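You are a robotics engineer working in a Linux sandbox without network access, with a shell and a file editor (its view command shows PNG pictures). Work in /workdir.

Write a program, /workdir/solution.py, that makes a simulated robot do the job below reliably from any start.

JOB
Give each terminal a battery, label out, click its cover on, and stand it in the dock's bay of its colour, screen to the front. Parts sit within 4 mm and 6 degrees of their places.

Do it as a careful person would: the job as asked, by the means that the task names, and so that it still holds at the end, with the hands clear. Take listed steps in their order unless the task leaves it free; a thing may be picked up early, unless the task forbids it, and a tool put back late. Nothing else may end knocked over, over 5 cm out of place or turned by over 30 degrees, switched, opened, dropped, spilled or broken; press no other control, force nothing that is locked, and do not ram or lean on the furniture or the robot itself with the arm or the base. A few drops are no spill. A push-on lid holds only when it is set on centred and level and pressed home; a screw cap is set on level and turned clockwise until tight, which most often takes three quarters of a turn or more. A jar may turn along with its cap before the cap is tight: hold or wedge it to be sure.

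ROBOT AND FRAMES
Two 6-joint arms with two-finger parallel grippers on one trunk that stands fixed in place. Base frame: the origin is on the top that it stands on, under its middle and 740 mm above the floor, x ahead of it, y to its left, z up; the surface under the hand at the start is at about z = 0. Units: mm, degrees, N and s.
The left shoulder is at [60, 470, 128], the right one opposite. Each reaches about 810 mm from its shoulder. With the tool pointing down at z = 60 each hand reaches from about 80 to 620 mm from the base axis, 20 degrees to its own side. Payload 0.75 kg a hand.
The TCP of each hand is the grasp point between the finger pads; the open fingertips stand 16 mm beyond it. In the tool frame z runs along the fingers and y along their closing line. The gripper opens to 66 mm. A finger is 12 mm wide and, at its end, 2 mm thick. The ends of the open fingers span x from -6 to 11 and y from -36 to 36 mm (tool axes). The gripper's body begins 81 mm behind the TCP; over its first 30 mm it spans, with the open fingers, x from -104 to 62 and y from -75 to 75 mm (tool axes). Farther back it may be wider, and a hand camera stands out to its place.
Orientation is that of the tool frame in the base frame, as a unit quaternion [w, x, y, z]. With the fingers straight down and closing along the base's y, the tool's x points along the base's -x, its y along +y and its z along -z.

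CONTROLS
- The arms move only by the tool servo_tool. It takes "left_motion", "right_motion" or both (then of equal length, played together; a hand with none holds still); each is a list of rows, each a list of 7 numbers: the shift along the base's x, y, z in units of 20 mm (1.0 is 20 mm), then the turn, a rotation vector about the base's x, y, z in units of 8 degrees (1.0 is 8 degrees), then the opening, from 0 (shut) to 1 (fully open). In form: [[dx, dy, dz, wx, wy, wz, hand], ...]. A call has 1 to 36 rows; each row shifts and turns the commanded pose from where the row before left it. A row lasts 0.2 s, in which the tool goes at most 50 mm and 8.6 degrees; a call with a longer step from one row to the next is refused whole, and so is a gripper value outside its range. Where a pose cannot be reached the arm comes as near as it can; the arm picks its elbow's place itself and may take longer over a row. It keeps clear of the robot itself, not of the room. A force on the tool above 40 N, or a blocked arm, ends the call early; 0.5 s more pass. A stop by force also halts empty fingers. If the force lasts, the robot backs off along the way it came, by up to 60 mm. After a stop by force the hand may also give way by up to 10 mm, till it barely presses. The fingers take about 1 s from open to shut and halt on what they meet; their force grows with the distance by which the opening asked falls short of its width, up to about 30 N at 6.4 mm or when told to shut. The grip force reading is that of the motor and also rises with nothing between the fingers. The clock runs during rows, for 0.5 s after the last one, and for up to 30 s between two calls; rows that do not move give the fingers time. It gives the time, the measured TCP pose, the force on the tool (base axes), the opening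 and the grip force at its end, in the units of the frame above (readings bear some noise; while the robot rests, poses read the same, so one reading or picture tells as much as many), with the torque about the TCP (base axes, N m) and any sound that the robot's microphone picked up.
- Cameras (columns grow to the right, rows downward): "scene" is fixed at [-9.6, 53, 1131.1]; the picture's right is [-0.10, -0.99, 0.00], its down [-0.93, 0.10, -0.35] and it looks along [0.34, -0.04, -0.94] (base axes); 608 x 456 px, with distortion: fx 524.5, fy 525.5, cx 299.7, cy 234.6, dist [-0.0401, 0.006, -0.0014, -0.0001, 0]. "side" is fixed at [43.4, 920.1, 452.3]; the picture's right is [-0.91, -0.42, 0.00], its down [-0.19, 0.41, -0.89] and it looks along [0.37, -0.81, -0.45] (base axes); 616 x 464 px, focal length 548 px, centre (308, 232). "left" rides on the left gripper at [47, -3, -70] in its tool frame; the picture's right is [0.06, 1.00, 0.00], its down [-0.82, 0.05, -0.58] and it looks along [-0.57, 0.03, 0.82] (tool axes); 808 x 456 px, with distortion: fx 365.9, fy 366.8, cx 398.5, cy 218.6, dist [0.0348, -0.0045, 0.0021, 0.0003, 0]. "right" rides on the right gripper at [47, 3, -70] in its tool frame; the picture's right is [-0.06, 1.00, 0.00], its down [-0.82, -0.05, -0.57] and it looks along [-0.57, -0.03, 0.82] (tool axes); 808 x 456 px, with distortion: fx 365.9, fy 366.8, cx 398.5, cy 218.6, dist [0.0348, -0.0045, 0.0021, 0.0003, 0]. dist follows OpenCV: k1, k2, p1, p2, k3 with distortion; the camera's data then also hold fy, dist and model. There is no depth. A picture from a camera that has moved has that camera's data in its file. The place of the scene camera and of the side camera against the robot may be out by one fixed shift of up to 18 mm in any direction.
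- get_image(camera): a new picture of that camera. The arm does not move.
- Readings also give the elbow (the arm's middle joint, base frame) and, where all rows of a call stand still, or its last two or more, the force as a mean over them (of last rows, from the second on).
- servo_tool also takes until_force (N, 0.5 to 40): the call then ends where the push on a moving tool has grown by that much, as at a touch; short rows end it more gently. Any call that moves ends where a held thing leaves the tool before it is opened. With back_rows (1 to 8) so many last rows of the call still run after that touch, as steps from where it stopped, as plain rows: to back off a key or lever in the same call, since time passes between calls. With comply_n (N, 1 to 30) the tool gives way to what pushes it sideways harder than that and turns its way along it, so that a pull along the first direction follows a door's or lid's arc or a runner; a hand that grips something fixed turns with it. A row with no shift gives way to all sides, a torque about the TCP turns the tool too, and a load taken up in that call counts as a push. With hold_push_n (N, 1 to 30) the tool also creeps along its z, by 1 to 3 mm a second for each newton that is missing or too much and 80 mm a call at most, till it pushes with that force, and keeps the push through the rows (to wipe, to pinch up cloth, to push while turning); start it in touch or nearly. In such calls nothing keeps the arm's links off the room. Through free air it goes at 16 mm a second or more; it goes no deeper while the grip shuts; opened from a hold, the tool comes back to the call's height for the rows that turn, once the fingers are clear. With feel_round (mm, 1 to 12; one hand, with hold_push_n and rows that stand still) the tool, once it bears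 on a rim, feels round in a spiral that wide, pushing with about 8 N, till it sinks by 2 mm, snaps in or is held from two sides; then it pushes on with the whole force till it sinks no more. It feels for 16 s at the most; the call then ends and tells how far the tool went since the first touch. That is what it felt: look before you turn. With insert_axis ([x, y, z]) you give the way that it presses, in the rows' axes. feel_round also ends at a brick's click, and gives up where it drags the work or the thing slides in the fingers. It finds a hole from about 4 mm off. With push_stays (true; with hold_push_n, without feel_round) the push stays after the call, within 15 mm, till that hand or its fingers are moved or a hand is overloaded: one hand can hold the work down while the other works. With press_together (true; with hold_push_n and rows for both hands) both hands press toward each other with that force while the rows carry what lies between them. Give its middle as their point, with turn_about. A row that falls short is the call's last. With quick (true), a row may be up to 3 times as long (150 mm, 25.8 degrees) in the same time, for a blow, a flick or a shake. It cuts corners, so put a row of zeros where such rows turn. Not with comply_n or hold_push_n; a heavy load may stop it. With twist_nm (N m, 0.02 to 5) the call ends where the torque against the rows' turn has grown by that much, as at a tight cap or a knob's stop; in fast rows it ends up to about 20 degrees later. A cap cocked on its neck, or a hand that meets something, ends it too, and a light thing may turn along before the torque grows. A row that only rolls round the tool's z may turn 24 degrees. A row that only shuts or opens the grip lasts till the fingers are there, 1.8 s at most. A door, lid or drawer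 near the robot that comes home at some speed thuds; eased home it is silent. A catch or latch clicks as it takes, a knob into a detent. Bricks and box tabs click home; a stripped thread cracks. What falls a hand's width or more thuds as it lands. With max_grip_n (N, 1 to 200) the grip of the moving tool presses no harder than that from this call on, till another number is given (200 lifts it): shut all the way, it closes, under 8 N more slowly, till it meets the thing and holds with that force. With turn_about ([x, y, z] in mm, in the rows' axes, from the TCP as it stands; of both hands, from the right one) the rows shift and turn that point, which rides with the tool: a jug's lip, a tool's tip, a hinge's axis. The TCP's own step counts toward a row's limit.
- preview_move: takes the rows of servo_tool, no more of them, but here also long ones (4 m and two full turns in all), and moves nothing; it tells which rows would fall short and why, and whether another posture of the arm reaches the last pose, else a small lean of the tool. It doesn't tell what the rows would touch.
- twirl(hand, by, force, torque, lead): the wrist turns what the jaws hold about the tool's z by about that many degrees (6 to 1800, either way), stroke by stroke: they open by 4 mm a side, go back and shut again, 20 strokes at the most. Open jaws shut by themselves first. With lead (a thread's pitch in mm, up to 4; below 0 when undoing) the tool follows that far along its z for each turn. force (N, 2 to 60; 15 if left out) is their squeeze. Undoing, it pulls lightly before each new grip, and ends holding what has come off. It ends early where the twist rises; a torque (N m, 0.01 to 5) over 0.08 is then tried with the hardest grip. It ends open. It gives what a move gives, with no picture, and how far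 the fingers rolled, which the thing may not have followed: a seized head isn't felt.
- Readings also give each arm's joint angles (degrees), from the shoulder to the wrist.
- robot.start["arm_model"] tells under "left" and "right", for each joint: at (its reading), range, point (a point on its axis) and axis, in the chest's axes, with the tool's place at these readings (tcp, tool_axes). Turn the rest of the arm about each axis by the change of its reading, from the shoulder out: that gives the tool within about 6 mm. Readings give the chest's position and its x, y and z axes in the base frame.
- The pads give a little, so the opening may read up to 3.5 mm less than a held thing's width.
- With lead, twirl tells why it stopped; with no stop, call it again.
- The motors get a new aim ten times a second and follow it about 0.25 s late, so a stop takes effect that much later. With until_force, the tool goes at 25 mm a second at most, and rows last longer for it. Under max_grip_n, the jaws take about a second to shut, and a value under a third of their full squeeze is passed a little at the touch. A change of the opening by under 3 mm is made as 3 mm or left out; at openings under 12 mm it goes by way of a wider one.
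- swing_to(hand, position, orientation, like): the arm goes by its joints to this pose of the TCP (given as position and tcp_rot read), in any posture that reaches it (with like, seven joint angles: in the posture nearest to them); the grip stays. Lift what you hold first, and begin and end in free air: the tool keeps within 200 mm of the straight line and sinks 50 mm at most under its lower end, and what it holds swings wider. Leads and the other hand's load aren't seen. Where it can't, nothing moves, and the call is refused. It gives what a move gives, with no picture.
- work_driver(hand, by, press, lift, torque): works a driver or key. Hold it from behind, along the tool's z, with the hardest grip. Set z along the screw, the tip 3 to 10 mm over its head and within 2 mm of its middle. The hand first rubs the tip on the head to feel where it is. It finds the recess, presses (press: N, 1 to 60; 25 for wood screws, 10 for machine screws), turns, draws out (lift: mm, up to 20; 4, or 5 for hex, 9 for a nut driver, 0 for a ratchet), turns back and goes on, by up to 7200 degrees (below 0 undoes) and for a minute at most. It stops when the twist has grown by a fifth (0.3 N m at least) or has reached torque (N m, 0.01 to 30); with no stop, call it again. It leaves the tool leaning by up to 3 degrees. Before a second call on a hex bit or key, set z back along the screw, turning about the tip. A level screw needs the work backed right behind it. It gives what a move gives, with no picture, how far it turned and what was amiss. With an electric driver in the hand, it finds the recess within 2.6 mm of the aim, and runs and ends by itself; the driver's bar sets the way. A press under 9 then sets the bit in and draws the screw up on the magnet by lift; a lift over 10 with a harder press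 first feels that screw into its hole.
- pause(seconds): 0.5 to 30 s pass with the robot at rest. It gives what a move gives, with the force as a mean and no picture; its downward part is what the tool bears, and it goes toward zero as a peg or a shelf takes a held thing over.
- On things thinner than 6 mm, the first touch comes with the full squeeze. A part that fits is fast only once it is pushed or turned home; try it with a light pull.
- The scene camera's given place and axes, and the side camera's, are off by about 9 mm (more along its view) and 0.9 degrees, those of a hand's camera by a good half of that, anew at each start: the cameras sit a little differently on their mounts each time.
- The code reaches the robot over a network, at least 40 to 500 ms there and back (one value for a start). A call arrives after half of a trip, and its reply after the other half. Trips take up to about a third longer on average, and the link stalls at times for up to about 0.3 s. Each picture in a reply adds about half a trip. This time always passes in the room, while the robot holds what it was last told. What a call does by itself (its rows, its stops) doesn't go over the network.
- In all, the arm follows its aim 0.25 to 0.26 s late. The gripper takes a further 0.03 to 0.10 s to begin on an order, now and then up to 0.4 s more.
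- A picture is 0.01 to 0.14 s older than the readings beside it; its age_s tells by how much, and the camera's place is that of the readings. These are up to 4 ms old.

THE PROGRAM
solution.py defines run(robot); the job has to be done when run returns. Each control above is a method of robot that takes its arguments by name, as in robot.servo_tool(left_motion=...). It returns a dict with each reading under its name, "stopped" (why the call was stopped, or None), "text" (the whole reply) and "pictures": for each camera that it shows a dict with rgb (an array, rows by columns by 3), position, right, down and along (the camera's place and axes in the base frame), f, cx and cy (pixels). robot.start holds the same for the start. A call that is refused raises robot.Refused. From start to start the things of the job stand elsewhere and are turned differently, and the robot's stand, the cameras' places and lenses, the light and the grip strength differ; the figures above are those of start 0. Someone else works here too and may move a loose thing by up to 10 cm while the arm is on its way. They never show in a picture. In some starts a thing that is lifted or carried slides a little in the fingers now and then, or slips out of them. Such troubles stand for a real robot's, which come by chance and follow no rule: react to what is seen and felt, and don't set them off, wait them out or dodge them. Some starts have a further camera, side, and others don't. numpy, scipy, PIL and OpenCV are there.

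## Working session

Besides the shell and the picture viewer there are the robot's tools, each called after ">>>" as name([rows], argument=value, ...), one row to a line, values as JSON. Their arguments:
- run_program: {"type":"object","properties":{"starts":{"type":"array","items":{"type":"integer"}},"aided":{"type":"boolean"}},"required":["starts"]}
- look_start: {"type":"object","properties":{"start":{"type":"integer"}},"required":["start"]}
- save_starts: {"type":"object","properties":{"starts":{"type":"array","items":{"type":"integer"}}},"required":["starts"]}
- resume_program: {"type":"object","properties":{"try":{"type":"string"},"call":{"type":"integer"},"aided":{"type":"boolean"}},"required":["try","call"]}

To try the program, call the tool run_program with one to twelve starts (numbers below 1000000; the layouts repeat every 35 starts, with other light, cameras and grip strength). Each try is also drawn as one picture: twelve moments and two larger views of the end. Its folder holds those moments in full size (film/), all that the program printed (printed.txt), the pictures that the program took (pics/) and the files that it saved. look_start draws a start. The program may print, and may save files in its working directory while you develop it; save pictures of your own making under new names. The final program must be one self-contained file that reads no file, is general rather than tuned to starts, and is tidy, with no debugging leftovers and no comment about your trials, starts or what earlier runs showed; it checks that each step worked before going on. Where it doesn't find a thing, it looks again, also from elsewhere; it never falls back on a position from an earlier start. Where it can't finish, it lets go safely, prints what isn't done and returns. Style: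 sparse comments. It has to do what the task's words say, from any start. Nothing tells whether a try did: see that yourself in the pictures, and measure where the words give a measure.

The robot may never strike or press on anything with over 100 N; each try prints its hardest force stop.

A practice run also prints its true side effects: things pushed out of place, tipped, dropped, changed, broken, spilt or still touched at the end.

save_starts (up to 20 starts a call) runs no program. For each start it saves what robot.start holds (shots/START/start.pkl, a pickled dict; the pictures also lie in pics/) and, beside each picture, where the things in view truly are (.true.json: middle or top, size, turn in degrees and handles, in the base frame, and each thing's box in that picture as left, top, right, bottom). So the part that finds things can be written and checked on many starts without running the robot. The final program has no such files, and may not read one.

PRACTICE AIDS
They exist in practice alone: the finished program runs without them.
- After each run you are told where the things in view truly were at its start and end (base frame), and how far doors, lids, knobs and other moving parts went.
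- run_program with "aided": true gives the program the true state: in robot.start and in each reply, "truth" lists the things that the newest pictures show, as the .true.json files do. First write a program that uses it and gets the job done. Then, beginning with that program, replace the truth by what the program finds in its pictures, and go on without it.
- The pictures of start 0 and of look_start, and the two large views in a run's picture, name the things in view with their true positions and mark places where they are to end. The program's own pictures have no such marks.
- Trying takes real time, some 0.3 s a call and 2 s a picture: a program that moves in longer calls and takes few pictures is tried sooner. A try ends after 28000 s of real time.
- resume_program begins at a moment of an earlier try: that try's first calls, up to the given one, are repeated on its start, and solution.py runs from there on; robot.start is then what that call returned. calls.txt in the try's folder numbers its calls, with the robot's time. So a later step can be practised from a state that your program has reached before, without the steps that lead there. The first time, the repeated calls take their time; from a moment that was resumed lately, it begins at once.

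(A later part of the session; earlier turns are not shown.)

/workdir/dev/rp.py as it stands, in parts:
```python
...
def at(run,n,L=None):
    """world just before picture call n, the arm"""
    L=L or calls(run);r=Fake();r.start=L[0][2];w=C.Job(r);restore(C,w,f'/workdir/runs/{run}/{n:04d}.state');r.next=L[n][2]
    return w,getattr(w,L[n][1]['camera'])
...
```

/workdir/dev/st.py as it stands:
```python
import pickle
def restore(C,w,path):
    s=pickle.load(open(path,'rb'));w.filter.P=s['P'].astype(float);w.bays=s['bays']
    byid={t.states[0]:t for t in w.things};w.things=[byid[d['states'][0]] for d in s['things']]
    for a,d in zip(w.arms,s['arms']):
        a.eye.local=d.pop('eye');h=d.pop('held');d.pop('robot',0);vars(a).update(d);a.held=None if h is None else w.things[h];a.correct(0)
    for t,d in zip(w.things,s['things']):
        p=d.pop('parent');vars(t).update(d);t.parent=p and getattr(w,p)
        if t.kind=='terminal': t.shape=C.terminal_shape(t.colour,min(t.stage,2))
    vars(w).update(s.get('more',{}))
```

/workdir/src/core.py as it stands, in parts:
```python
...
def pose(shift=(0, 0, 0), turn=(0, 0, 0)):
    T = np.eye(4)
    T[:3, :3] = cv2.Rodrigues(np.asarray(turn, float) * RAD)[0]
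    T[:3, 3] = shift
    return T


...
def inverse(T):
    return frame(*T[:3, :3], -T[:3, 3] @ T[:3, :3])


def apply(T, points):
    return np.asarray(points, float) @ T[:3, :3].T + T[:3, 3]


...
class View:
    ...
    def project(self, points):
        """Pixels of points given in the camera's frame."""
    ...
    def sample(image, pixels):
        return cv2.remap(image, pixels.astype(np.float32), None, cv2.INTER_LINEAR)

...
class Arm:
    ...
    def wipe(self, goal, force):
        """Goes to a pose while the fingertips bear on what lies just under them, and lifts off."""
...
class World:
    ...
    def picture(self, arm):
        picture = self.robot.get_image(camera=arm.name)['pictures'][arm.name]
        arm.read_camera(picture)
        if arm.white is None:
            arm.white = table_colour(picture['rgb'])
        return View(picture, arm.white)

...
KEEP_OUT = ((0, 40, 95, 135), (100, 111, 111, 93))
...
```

View /workdir/tmp/m.png

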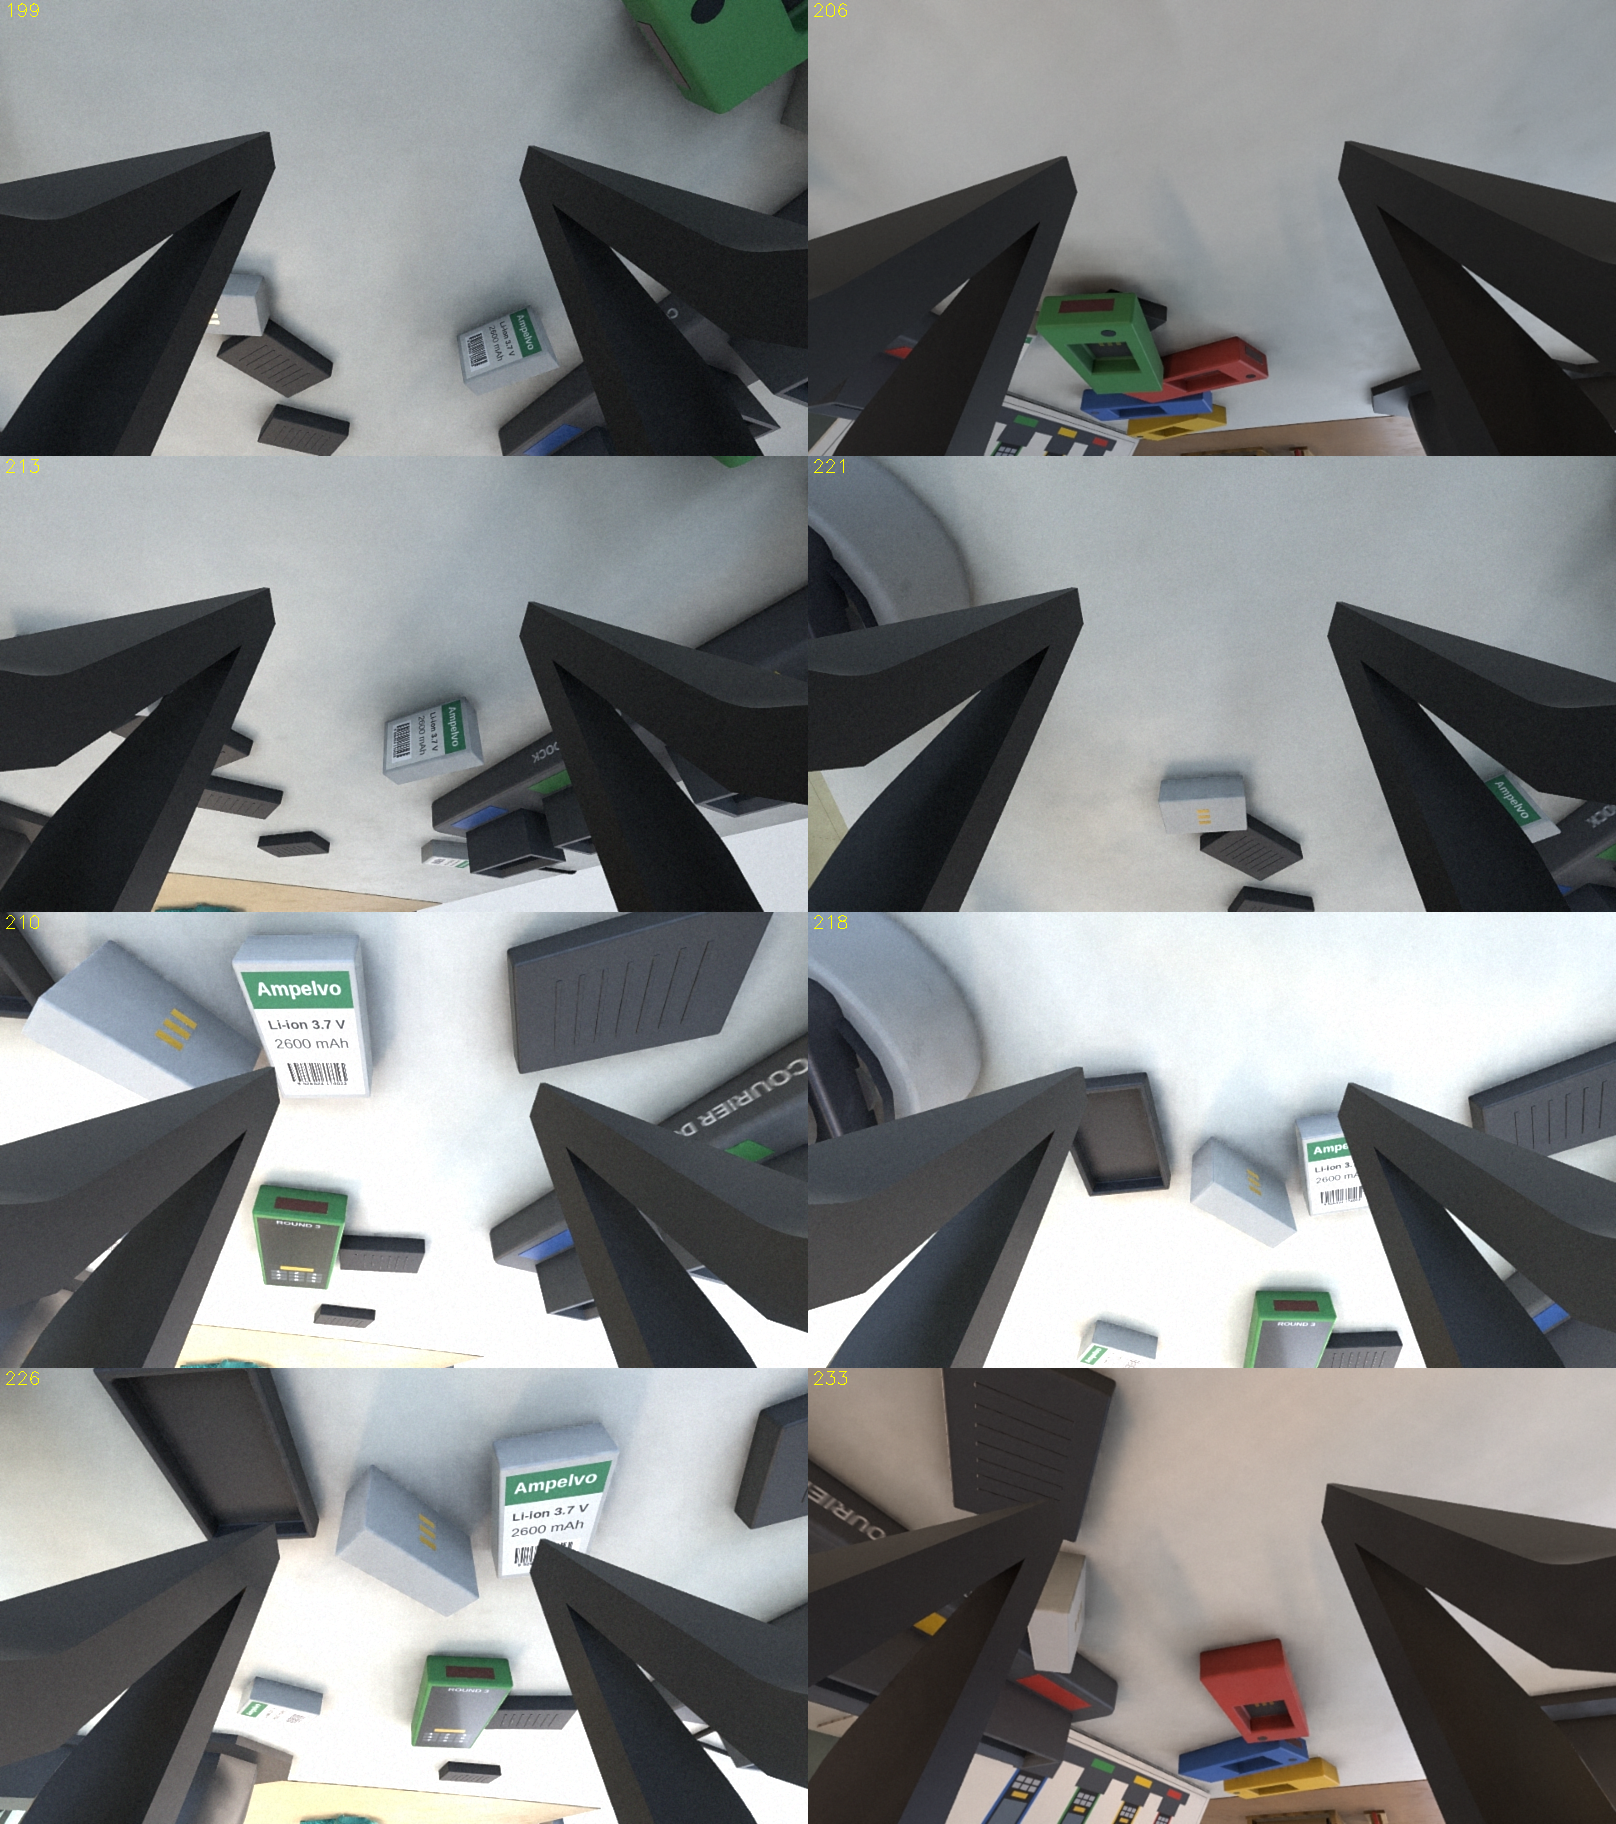

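```bash
cd /workdir
grep view runs/024_start37/log.txt | tr '\n' ' '; ./py - <<'E'
from rp import *
ims=[]
for run,n,c,yaw,z in (('024_start43',221,(193,-120),-70,18),('024_start43',224,(193,-120),-70,18),('024_start43',229,(193,-120),-70,18),('024_start43',227,(193,-120),-70,18)):
    w,arm=at(run,n);v=w.picture(arm);T=C.pose((*c,z),yaw*C.Z)
    xs=np.arange(-35,35,.2);ys=np.arange(45,-45,-.2);g=np.stack(np.broadcast_arrays(xs[None],ys[:,None],0*xs[None]),-1)
    im=np.clip(v.sample(v.rgb,v.project(C.apply(C.inverse(arm.camera)@T,g)))*1.2,0,255).astype(np.uint8)[...,::-1].copy()
    for y in range(-40,41,10): cv2.putText(im,f'_{y}',(0,int((45-y)*5)),0,.4,(0,0,255))
    for x in range(-30,31,10): cv2.putText(im,f'|{x}',(int((x+35)*5),445),0,.4,(0,0,255))
    ims.append(im)
cv2.imwrite('/workdir/tmp/m.png',np.hstack(ims))
E
```

```text
190 view [230.  70.] 193 view [230.  70.] 195 view [230.  70.] 198 view [310.  10.] 201 view [310.  10.] 203 view [310.  10.] 205 view [290. -90.] 208 view [290. -90.] 210 view [290. -90.] 213 view [150. -10.] 216 view [150. -10.] 218 view [150. -10.] 221 view [ 190. -110.] 224 view [ 190. -110.] 226 view [ 190. -110.] 228 view [290. 150.] 231 view [290. 150.] 233 view [290. 150.] 
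```

View /workdir/tmp/m.png

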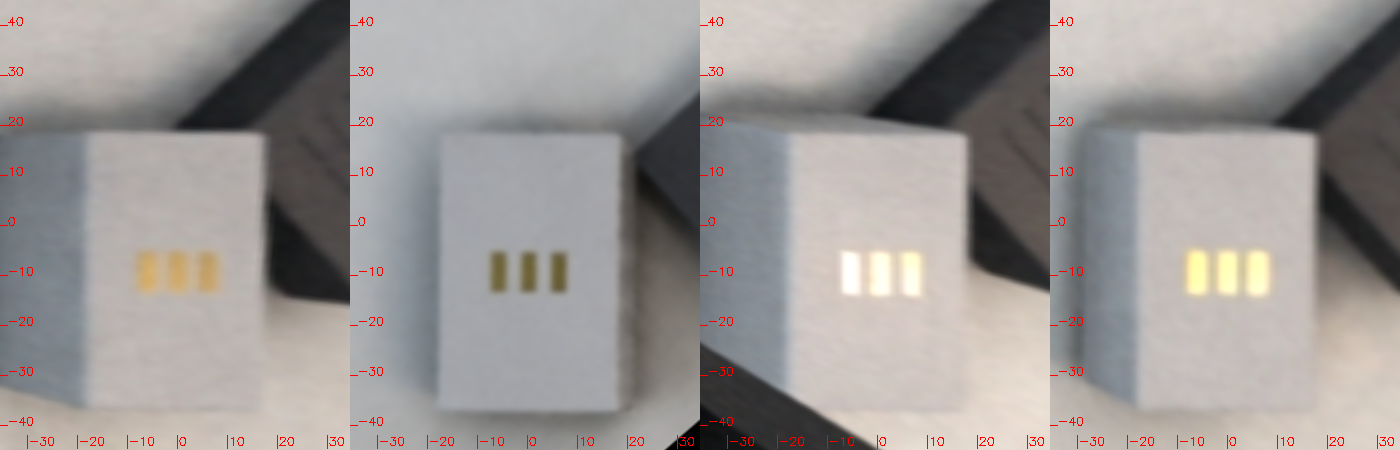

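```bash
cd /workdir; ls; wc -l src/*.py; cat src/build.sh; cat src/a_geometry.py src/b_models.py
```

```text
bak
dev
pics
py
runs
shots
solution.py
src
start0
tmp
   152 src/a_geometry.py
   141 src/b_models.py
   189 src/c_vision.py
  1444 src/core.py
    76 src/d_filter.py
    93 src/dbg.py
   185 src/e_arm.py
   165 src/f_world.py
   192 src/g_plan.py
   344 src/h_job.py
    23 src/x_drop.py
    29 src/x_fric.py
     8 src/x_one.py
    12 src/x_press.py
    19 src/x_prev.py
     6 src/x_survey.py
  3078 total
#!/bin/bash
# build.sh [extra files...]: core.py = all parts; solution.py = core + extras
cd /workdir/src; cat [a-h]_*.py > core.py; cat core.py "$@" > ../solution.py
"""Gives each terminal a battery and a cover and stands it in the dock's bay of its colour.

The hand cameras fit edge models of the things; a Kalman filter turns these fits into
the things' poses and the arms' reading errors. Units: mm, degrees, N.
"""
from collections import namedtuple
from itertools import product

import cv2
import numpy as np
from scipy.signal import fftconvolve
from scipy.spatial.transform import Rotation

RAD = np.pi / 180
X, Y, Z = np.eye(3)
norm = np.linalg.norm


# ---------------------------------------------------------------- geometry

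def pose(shift=(0, 0, 0), turn=(0, 0, 0)):
    T = np.eye(4)
    T[:3, :3] = cv2.Rodrigues(np.asarray(turn, float) * RAD)[0]
    T[:3, 3] = shift
    return T


def frame(x, y, z, origin=(0, 0, 0)):
    return np.r_[np.c_[x, y, z, origin], [[0, 0, 0, 1.0]]]


def rotvec(R):
    return Rotation.from_matrix(R).as_rotvec() / RAD


def twist(T):
    return np.r_[T[:3, 3], rotvec(T[:3, :3])]


def inverse(T):
    return frame(*T[:3, :3], -T[:3, 3] @ T[:3, :3])


def apply(T, points):
    return np.asarray(points, float) @ T[:3, :3].T + T[:3, 3]


def adjoint(T):
    """Maps a twist in the frame T to the same twist in the base frame."""
    A = np.zeros((6, 6))
    A[:3, :3] = A[3:, 3:] = T[:3, :3]
    A[:3, 3:] = np.cross(T[:3, 3], T[:3, :3].T).T * RAD
    return A


def raised(T, height):
    return pose(height * Z) @ T


def flattened(T):
    return pose(T[:3, 3] * [1, 1, 0], np.arctan2(T[1, 0], T[0, 0]) / RAD * Z)


def unit(v):
    return v / np.maximum(norm(v, axis=-1, keepdims=True), 1e-9)


def dot(a, b):
    return (a * b).sum(-1)


def angle(a, b):
    return np.arccos(np.clip(dot(unit(a), unit(b)), -1, 1)) / RAD


def wrap(degrees):
    return (degrees + 180) % 360 - 180


class Boxes:
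    """A set of oriented boxes, each given as (pose, low corner, high corner)."""

    def __init__(self, boxes):
        self.inverse = np.array([inverse(T) for T, _, _ in boxes])
        self.low = np.array([low for _, low, _ in boxes], float)[:, None]
        self.high = np.array([high for _, _, high in boxes], float)[:, None]

    def local(self, points):
        return points @ self.inverse[:, :3, :3].transpose(0, 2, 1) + self.inverse[:, None, :3, 3]

    def distance(self, points):
        p = self.local(points)
        d = np.maximum(self.low - p, p - self.high)
        return (norm(np.maximum(d, 0), axis=2) + np.minimum(d.max(2), 0)).min(0)

    def hide(self, eye, points, margin):
        start = self.local(eye[None])
        ray = self.local(points) - start
        ray[np.abs(ray) < 1e-9] = 1e-9
        a, b = (self.low - margin - start) / ray, (self.high + margin - start) / ray
        enter, leave = np.minimum(a, b).max(2), np.maximum(a, b).min(2)
        return ((enter < leave) & (enter < 1) & (enter > 0)).any(0)


# ---------------------------------------------------------------- kinematics

SIDES = {'left': 1, 'right': -1}
LINKS = (((0, 0, 0), Z), ((0, 0, 0), Y), ((59.55, 0, 300), Y), ((300, 0, 0), X), ((0, 0, 0), Y), ((0, 0, 0), X))
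JOINT_ZERO = np.array([0, 0, 90, 0, 0, 0])
JOINT_LOW = np.array([-171, -100, 18, -171, 12, -171])
JOINT_HIGH = np.array([171, 66, 173, 171, 123, 171])
FLANGE = frame(-Z, Y, X, 199.8 * X)
DOWN = frame(-X, Y, -Z)


def shoulder(side):
    return np.array([60, 470 * side, 128.0])


def chain(origin, joints):
    """The frames of the six joints, then that of the tool."""
    frames = [pose(origin)]
    for (shift, axis), q in zip(LINKS, joints - JOINT_ZERO):
        frames.append(frames[-1] @ pose(shift, axis * q))
    return frames[1:] + [frames[-1] @ FLANGE]


def forward(origin, joints):
    return chain(origin, joints)[-1]


def solve(origin, T):
    """The joints for a tool pose, with the elbow up and the wrist bent."""
    R, wrist = np.split((T @ inverse(FLANGE))[:3], [3], axis=1)
    x, y, z = wrist[:, 0] - origin
    upper, fore, reach = np.hypot(59.55, 300), 300, norm([x, y, z])
    rise = np.arctan2(z, np.hypot(x, y))
    at_shoulder = np.arccos(np.clip((upper**2 + reach**2 - fore**2) / (2 * upper * reach), -1, 1))
    at_wrist = np.arccos(np.clip((fore**2 + reach**2 - upper**2) / (2 * fore * reach), -1, 1))
    waist, slope = np.arctan2(y, x) / RAD, (at_wrist - rise) / RAD
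    lean = 90 - (rise + at_shoulder + np.arctan2(59.55, 300)) / RAD
    M = (pose(turn=waist * Z) @ pose(turn=slope * Y))[:3, :3].T @ R
    bend = np.array([np.arctan2(M[1, 0], -M[2, 0]), np.arccos(np.clip(M[0, 0], -1, 1)), np.arctan2(M[0, 1], M[0, 2])])
    return np.r_[waist, lean, slope + 90 - lean, bend / RAD]


def over_table(side, azimuth, radius, height, pitch=0, roll=0):
    """A tool pose round the shoulder; azimuth counts toward the middle, pitch leans the fingers outward."""
    ring = pose(shoulder(side) * [1, 1, 0], -side * azimuth * Z) @ pose((radius, 0, height))
    return ring @ pose(turn=side * roll * Z) @ pose(turn=-pitch * Y) @ DOWN


# ---------------------------------------------------------------- models

COLOURS = ('red', 'yellow', 'green', 'blue')
FEATURES = COLOURS + ('vivid', 'dark', 'band')

# An edge is either the outline between two faces or a mark that shows while both face the camera.
# Its feature falls in the direction `out`; `steep` is how squarely the first face has to be seen.
Edge = namedtuple('Edge', 'start end face1 face2 out feature radius mark steep', defaults=(0, True, -1))
# Rectangles (x, y, half width, half length) that a feature fills between two heights.
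Blob = namedtuple('Blob', 'feature low high rects yaws ways', defaults=(range(0, 180, 10), (0, 180)))


def box_edges(low, high, feature, radius=0):
    corner = {-1: np.add(low, radius), 1: np.subtract(high, radius)}
    edges = []
    for (a, b, c), i, j in product(((X, Y, Z), (Y, Z, X), (Z, X, Y)), (-1, 1), (-1, 1)):
        base = corner[i] * b + corner[j] * c
        edges.append(Edge(base + corner[-1] * a, base + corner[1] * a, i * b, j * c, i * b + j * c,
                          feature, radius, False))
    return edges


def outline(points, z, feature, face=Z, hole=False, steep=0.25):
    """A flat mark with its corners given anticlockwise."""
    points = [np.r_[p, z] for p in points]
    return [Edge(a, b, face, face, unit(np.cross(b - a, Z)) * (-1 if hole else 1), feature, steep=steep)
            for a, b in zip(points, points[1:] + points[:1])]


def shortened(edge):
    inset = 0.18 * (edge.end - edge.start)
    return edge._replace(start=edge.start + inset, end=edge.end - inset)


def rectangle(x0, x1, y0, y1):
    return [(x0, y0), (x1, y0), (x1, y1), (x0, y1)]


class Shape:
    """Solid boxes, and points along the edges that show in a picture."""

    def __init__(self, solids, edges, blob=None, step=3):
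        self.solids, self.blob = solids, blob
        self.low, self.high = np.min([s[0] for s in solids], 0), np.max([s[1] for s in solids], 0)
        self.width = self.high[0] - self.low[0]
        self.body = Boxes([(pose(), *solid) for solid in solids])
        rows = []
        for e in edges:
            span = np.subtract(e.end, e.start)
            count = int(np.clip(norm(span) // step, 1, 24))
            rows += [(e.start + span * (i + 1) / (count + 1), span / count, e.face1, e.face2, e.out,
                      FEATURES.index(e.feature), e.radius, e.mark, e.steep) for i in range(count)]
        (self.points, self.along, self.face1, self.face2, self.out,
         self.feature, self.radius, self.mark, self.steep) = map(np.array, zip(*rows))

    def seen_from(self, eye):
        """The indices of the edge points that show, their places and their outward directions."""
        ray = unit(eye - self.points)
        a, b = dot(self.face1, ray), dot(self.face2, ray)
        shows = np.flatnonzero(np.where(self.mark, np.minimum(a, b) > 0, a * b < 0) & (a > self.steep))
        if len(self.solids) > 1:
            shows = shows[~self.body.hide(eye, self.points[shows], -2)]
        out = unit(np.cross(self.along[shows], ray[shows]))
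        out *= np.sign(dot(out, self.out[shows]))[:, None]
        return shows, self.points[shows] + out * self.radius[shows, None], out

    def corners(self):
        return np.array(list(product(*zip(self.low, self.high))))


# Origins lie under the middle of a thing as it lies at first; y points to its top end.
BATTERY_SEAT = pose((0, 12, 9))
COVER_SEAT = pose((0, 12, 21))
BATTERY_BOX = ((-18, -28, 0), (18, 28, 18))
COVER_BOX = ((-22.85, -33.35, 0), (22.85, 33.35, 11.6))
TERMINAL_BOX = ((-27.9, -67.7, 0), (27.9, 67.7, 21))
BAYS = (135, 45, -45, -135)
BAY_RIM, BAY_FLOOR = 54.5, 24


def label_edges(seat):
    y, z = seat[1:3, 3]
    return (outline(rectangle(-15.85, 15.85, y + 12.9, y + 24.8), z + 18, 'green')
            + outline(rectangle(-11.35, 10.15, y - 17.8, y - 9.2), z + 18, 'dark')[1:])


def terminal_shape(colour, stage):
    """A terminal that is empty (stage 0), has its battery (1) or has its cover too (2)."""
    ring = [(12 + 4.45 * np.cos(a * RAD), 57 + 4.45 * np.sin(a * RAD)) for a in range(0, 360, 40)]
    edges = box_edges(*TERMINAL_BOX, colour, 1.5) + outline(ring, 21, colour, hole=True)
    solids = [TERMINAL_BOX]
    if stage == 0:
        for e in outline(rectangle(-19, 19, -17, 41), 21, colour, hole=True, steep=0.55):
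            edges.append(shortened(e)._replace(face2=e.out + 0.3 * Z, out=e.out + Z, mark=False))
        for e in outline(rectangle(-16.6, 16.6, -14.9, 38.9), 9, colour, hole=True, steep=0.55):
            edges.append(shortened(e)._replace(face2=e.out + 0.1 * Z))
    if stage == 1:
        solids.append(apply(BATTERY_SEAT, BATTERY_BOX))
        edges += label_edges(BATTERY_SEAT)
    if stage == 2:
        solids.append(apply(COVER_SEAT, COVER_BOX))
        edges += box_edges(*solids[-1], 'dark', 0.5)
    return Shape(solids, edges, Blob(colour, 0, 21, [(0, 0, 28, 68)]))


def dock_shape():
    """Its origin lies on the table under the middle of the row of bays; x points away from the front."""
    body = ((-50, -185, 0), (34, 185, BAY_FLOOR))
    edges = [e for y in BAYS for e in outline(rectangle(-40.15, -21.85, y - 26.1, y + 26.1), BAY_FLOOR - 0.2, 'vivid')]
    sockets = [((-17, y - 34.75, 0), (17, y + 34.75, BAY_RIM)) for y in BAYS]
    patches = Blob('vivid', BAY_FLOOR, BAY_FLOOR, [(-31, y, 9, 26) for y in BAYS], range(-45, 46, 3), [0])
    return Shape([body] + sockets, edges, patches)


def finger_shape(gap):
    edges = []
    for s in (1, -1):
        outer, base, tip, inner, root = np.array(
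            [(8.46, 2.77, 15), (16.55, 19.7, -25), (8.3, 0, 16.2), (-1.5, 0, 16.2), (-18.07, 4.45, -30)]
        ) * [1, s, 1] + s * gap / 2 * Y
        for a, b, out in ((outer, base, X + Z), (tip, inner, Z - s * Y), (inner, root, -X - s * Y)):
            edges.append(Edge(a, b, X - Z, X - Z, out, 'dark'))
    return Shape([((0, 0, 0), (0, 0, 0))], edges, step=1.5)


BATTERY = Shape([BATTERY_BOX], label_edges(pose()), Blob('band', 18, 18, [(0, 19, 16, 6)]), step=1.5)
COVER = Shape([COVER_BOX], box_edges(*COVER_BOX, 'dark', 0.5), Blob('dark', 0, 12, [(0, 0, 23, 33)], ways=[0]))

# The pole between the arms and the arms' feet.
FIXTURES = [(pose(), (-45, -45, 0), (45, 45, 40)), (pose(), (-45, -25, 0), (25, 25, 1200))]
for foot in (pose(shoulder(side) * [1, 1, 0]) for side in SIDES.values()):
    FIXTURES += [(foot, (-200, -50, 0), (0, 50, 45)), (foot, (-38, -38, 0), (38, 38, 170))]
    FIXTURES += [(foot @ pose(turn=yaw * Z), (-r, -0.41 * r, 0), (r, 0.41 * r, height))
                 for r, height in ((102, 12), (62, 80)) for yaw in (0, 45, 90, 135)]
# Whatever stands behind the dock on its left, in the dock's frame: a board that leans back.
BACKDROP = (pose((40, 0, 0), 27 * Y), (0, 40, 0), (150, 680, 305))
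# The gripper without its fingers, in the tool frame.
GRIPPER = (((-104, -75, -111), (62, 75, -81)), ((-104, -45, -170), (45, 45, -111)),
           ((30, -24, -105), (78, 24, -60)), ((-25, -25, -230), (25, 25, -170)))
```

```bash
cd /workdir; cat src/c_vision.py src/d_filter.py
```

```text
# ---------------------------------------------------------------- pictures

TABLE = ((-110, -640), (690, 640))
# A fit: the twist from the expected pose, its covariance, the share of the visible edges that were found
# and the share of the edges that were visible.
Fit = namedtuple('Fit', 'shift covariance quality visible')


def feature_map(rgb, feature):
    """About 1 where a white-balanced picture shows the feature and 0 on the table."""
    r, g, b = rgb[..., 0], rgb[..., 1], rgb[..., 2]
    value = np.maximum(np.maximum(r, g), b) + 12
    if feature == 'dark':
        tint = np.maximum(0.8 * (value - 12) - np.minimum(np.minimum(r, g), b), 0)
        return -np.log((value + 3 * tint) / 150) / 0.7
    if feature == 'vivid':
        return np.max([feature_map(rgb, colour) for colour in COLOURS], 0)
    if feature == 'red':
        excess = r - np.maximum(g, b) - 0.6 * np.abs(g - b)
    elif feature == 'yellow':
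        excess = np.minimum(r, 1.1 * g) - b - 0.5 * np.abs(0.85 * r - g)
    elif feature == 'green':
        excess = 1.5 * (g - np.maximum(r, b))
    elif feature == 'band':
        excess = 1.3 * (g - r) - 3 * np.maximum(b - g, 0)
    else:
        excess = 1.3 * (b - np.maximum(r, g))
    return np.clip((excess / value - 0.1) / 0.2, 0, 1)


def table_colour(rgb):
    pixels = rgb[::4, ::4].reshape(-1, 3).astype(float)
    value = pixels.max(1)
    plain = (value >= np.percentile(value, 55)) & (pixels.min(1) > 0.68 * value) & (value < 250)
    return np.median(pixels[plain], 0) if plain.any() else np.full(3, 150.0)


class View:
    """One picture of a hand camera."""

    def __init__(self, picture, white):
        self.rgb = cv2.GaussianBlur(picture['rgb'] * np.float32(150 / white), (0, 0), 0.7)
        self.focal = np.array([picture['f'], picture.get('fy', picture['f'])])
        self.centre = np.array([picture['cx'], picture['cy']])
        self.distortion = np.array(picture.get('dist', np.zeros(5)), float)
        self.clear = np.ones(self.rgb.shape[:2], np.float32)

    def project(self, points):
        """Pixels of points given in the camera's frame."""
        depth = np.maximum(points[..., 2], 1e-3)
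        x, y = np.clip(points[..., 0] / depth, -3, 3), np.clip(points[..., 1] / depth, -3, 3)
        r = np.minimum(x * x + y * y, 3)
        k1, k2, p1, p2, k3 = self.distortion
        scale = 1 + r * (k1 + r * (k2 + r * k3))
        return np.stack([x * scale + 2 * p1 * x * y + p2 * (r + 2 * x * x),
                         y * scale + 2 * p2 * x * y + p1 * (r + 2 * y * y)], -1) * self.focal + self.centre

    @staticmethod
    def sample(image, pixels):
        return cv2.remap(image, pixels.astype(np.float32), None, cv2.INTER_LINEAR)

    def mask_fingers(self, tool, gap):
        """Rules out the pixels that the fingers cover; tool is the tool's pose in the camera's frame."""
        covered = np.zeros(self.clear.shape, np.uint8)
        for s in (1, -1):
            corners = np.array([(-33, 6, -60), (-18, 4.4, -30), (-1.5, 0, 16.2), (8.3, 0, 16.2), (8.5, 2.8, 15),
                                (17, 20, -25), (24, 60, -28), (24, 150, -28), (-33, 150, -60)])
            pixels = self.project(apply(tool, (corners + gap / 2 * Y) * [1, s, 1]))
            cv2.fillPoly(covered, [pixels.round().astype(np.int32)], 1)
        self.clear = np.float32(cv2.dilate(covered, np.ones((9, 9))) == 0)

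    def gradient(self, M, points, normals):
        """How far each point moves along its normal, in pixels, for a twist of the pose M."""
        p = apply(M, points)
        g = normals * self.focal / p[:, 2:]
        g = np.c_[g, -dot(g, p[:, :2]) / p[:, 2]] @ M[:3, :3]
        return np.c_[g, np.cross(points, g) * RAD]

    def edge_points(self, shape, M, occluders):
        """The shape's edge points that should show: indices, places, pixels, normals, steps along the edge."""
        index, points, out = shape.seen_from(inverse(M)[:3, 3])
        p = apply(M, points)
        pixels = self.project(p)
        along = (self.project(apply(M, points + 0.01 * shape.along[index])) - pixels) * 100
        normals = unit(along[:, ::-1] * [1, -1])
        normals *= np.sign(dot(self.project(apply(M, points + 0.1 * out)) - pixels, normals))[:, None]
        shows = p[:, 2] > 25
        if len(p):
            around = pixels[:, None] + np.array([-3, 0, 3])[:, None] * normals[:, None]
            shows &= self.sample(self.clear, around).min(1) > 0.99
        if occluders and shows.any():
            shows[shows] = ~occluders.hide(np.zeros(3), p[shows], 1)
        return index[shows], points[shows], pixels[shows], normals[shows], along[shows]

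    def find_edges(self, features, pixels, normals, along, reach):
        """Searches along the normals for a fall of the features; gives its offsets and its contrast."""
        steps = np.arange(-reach - 4, reach + 5)
        line = pixels[:, None] + steps[:, None] * normals[:, None]
        spread = unit(along) * np.minimum(norm(along, axis=1, keepdims=True), 8)
        rgb = np.mean([self.sample(self.rgb, line + k * spread[:, None]) for k in (-0.4, -0.2, 0, 0.2, 0.4)], 0)
        level = np.zeros(line.shape[:2])
        for feature in set(features):
            level[features == feature] = feature_map(rgb[features == feature], FEATURES[feature])
        clear = self.sample(self.clear, line) > 0.99
        contrast = np.clip(level[:, 2:-6] - level[:, 6:-2], 0, 1.2) * (clear[:, 2:-6] & clear[:, 6:-2])
        best = (contrast * (1 - 0.4 * (steps[4:-4] / (reach + 1))**2)).argmax(1)
        rows = np.arange(len(best))
        slope = dot(rgb[:, :-1] - rgb[:, 1:], (rgb[rows, best + 2] - rgb[rows, best + 6])[:, None])
        weight = np.maximum(slope[rows[:, None], best[:, None] + np.arange(2, 6)], 0)**2 + 1e-6
        return best - reach + weight @ np.arange(-1.5, 2) / weight.sum(1), contrast[rows, best]

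    def fit(self, shape, expected, prior, occluders=None, start=None, reach=None):
        """Fits the shape's pose in the camera's frame; None if too little of it is in view."""
        M = expected if start is None else start
        information = np.linalg.inv(prior)
        final = 2
        while final:
            index, points, pixels, normals, along = self.edge_points(shape, M, occluders)
            weight = np.minimum(norm(along, axis=1) / 4, 1)
            if weight.sum() < 8:
                return None
            if reach is None:
                J = self.gradient(M, points, normals)
                reach = int(np.clip(3 * np.sqrt(dot(J @ prior, J).mean()), 4, 32))
            offsets, contrast = self.find_edges(shape.feature[index], pixels, normals, along, reach)
            found = pixels + offsets[:, None] * normals
            for k in range(3):
                residual = dot(found - self.project(apply(M, points)), normals)
                J = self.gradient(M, points, normals)
                scale = max(1.0, 0.5 * reach * 0.7**k)
                w = weight * (contrast > 0.25) / (scale * (1 + (residual / scale)**2))**2
                covariance = np.linalg.inv(J.T @ (J * w[:, None]) + information)
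                step = covariance @ (J.T @ (w * residual) - information @ twist(inverse(expected) @ M))
                M = M @ pose(step[:3], step[3:])
            final -= reach <= 4
            reach = max(3, int(reach * 0.6))
        hit = (contrast > 0.25) & (np.abs(residual) < 2)
        groups = weight[:, None] * np.c_[J[:, :2]**2, shape.mark[index]]
        slack = 0.04 * np.array([groups[:, :2].sum()] * 2 + [weight.sum()])
        quality = ((groups[hit].sum(0) + slack * hit.mean()) / (groups.sum(0) + slack)).min()
        visible = len(index) / len(shape.seen_from(inverse(M)[:3, 3])[0])
        return Fit(twist(inverse(expected) @ M), covariance, quality, visible)

    def detect(self, blob, camera, area, occluders, count=4):
        """Table poses at which the blob shows best, found in a top view of the area."""
        rects = np.array(blob.rects, float)
        cell = max(2.5, rects[:, 2].min() / 6)
        xs, ys = (np.arange(low, high, cell, dtype=np.float32) for low, high in zip(*area))
        ground = np.stack(np.broadcast_arrays(xs[None], ys[:, None], np.float32(0)), -1)
        level, known = np.inf, True
        for height in {blob.low, blob.high}:
            points = apply(inverse(camera), ground + height * Z)
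            pixels = self.project(points)
            known &= (self.sample(self.clear, pixels) > 0.99) & (norm(points, axis=2) < 720) & (points[..., 2] > 25)
            rgb = self.sample(self.rgb, pixels)
            here = feature_map(rgb, blob.feature)
            if blob.feature == 'dark':
                here = np.clip(here - 0.3 - 2 * feature_map(rgb, 'vivid'), 0, 1)
            level = np.minimum(level, here)
        level = np.float32(level * known)
        shown = level > 0.05
        if shown.any():
            level[shown] *= ~occluders.hide(np.zeros(3), apply(inverse(camera), ground[shown] + blob.high * Z), 2)
        middle = rects[:, :2].mean(0)
        rects[:, :2] -= middle
        radius = int(norm(np.abs(rects[:, :2]) + rects[:, 2:] + 8, axis=1).max() / cell) + 1
        if level.sum() * cell**2 < rects[:, 2:].prod(1).sum():
            return []
        x, y, width, height = cv2.boundingRect(np.uint8(level > 0.1))
        level, xs, ys = level[y:y + height, x:x + width], xs[x:], ys[y:]
        grid = np.stack(np.meshgrid(*[np.arange(-radius, radius + 1) * cell] * 2), -1)
        scores = []
        for yaw in blob.yaws:
            local = grid @ pose(turn=yaw * Z)[:2, :2]
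            outside = (np.abs(local[:, :, None] - rects[:, :2]) - rects[:, 2:]).max(3).min(2)
            inner, ring = outside < 0, (outside > 1) & (outside < 8)
            kernel = np.float32(inner / inner.sum() - ring / ring.sum())
            scores.append(fftconvolve(level, kernel, 'same'))
        best, poses = np.max(scores, 0), []
        for _ in range(count):
            i, j = np.unravel_index(best.argmax(), best.shape)
            if best[i, j] < 0.25:
                break
            yaw = blob.yaws[np.argmax([score[i, j] for score in scores])]
            poses.append([pose((xs[j], ys[i], 0), (yaw + way) * Z) @ pose(np.r_[-middle, 0]) for way in blob.ways])
            cv2.circle(best, (int(j), int(i)), int(0.8 * radius), 0, -1)
        return poses


# ---------------------------------------------------------------- estimates

class Filter:
    """The joint covariance of all estimates; each member applies its own share of a correction."""

    def __init__(self):
        self.P = np.zeros((0, 0))
        self.members = []

    def add(self, member, sigma):
        member.states = len(self.P) + np.arange(len(sigma))
        self.members.append(member)
        self.P = np.pad(self.P, (0, len(sigma)))
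        self.loosen(member.states, sigma)

    def loosen(self, states, sigma, keep=1.0):
        self.P[states] *= keep
        self.P[:, states] *= keep
        self.P[states, states] += np.square(sigma)

    def spread(self, H):
        return H @ self.P @ H.T

    def update(self, H, prior, fit):
        information = np.linalg.inv(prior)
        gain = self.P @ H.T @ information
        step = gain @ fit.shift
        self.P -= gain @ (prior - fit.covariance) @ gain.T
        self.P = (self.P + self.P.T) / 2
        for member in self.members:
            member.correct(step[member.states])
        # A large step leaves a share of its size as linearisation error.
        size = norm(fit.shift[3:]) * RAD
        self.P += np.diag((size * step)**2)


class Frame:
    """An estimated pose, in the base frame or relative to a parent."""

    def __init__(self, estimates, parent=None, sigma=np.zeros(6)):
        self.filter, self.parent, self.local = estimates, parent, pose()
        estimates.add(self, sigma)

    @property
    def T(self):
        return self.parent.T @ self.local if self.parent else self.local

    def jacobian(self):
        J = self.parent.jacobian() if self.parent else np.zeros((6, len(self.filter.P)))
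        J[:, self.states] += adjoint(self.T)
        return J

    def correct(self, step):
        self.local = self.local @ pose(step[:3], step[3:])

    def assume(self, T, sigma, parent=None):
        self.parent = parent
        self.local = inverse(parent.T) @ T if parent else T
        self.filter.loosen(self.states, sigma, keep=0)

    def doubt(self, sigma):
        self.filter.loosen(self.states, sigma)


class Thing(Frame):
    def __init__(self, estimates, kind, shape, colour=None):
        super().__init__(estimates)
        self.kind, self.shape, self.colour = kind, shape, colour
        self.name = f'{colour} {kind}' if colour else kind
        self.known = self.seen = False
        self.stage = 0

    def boxes(self):
        return [(self.T, low, high) for low, high in self.shape.solids]
```

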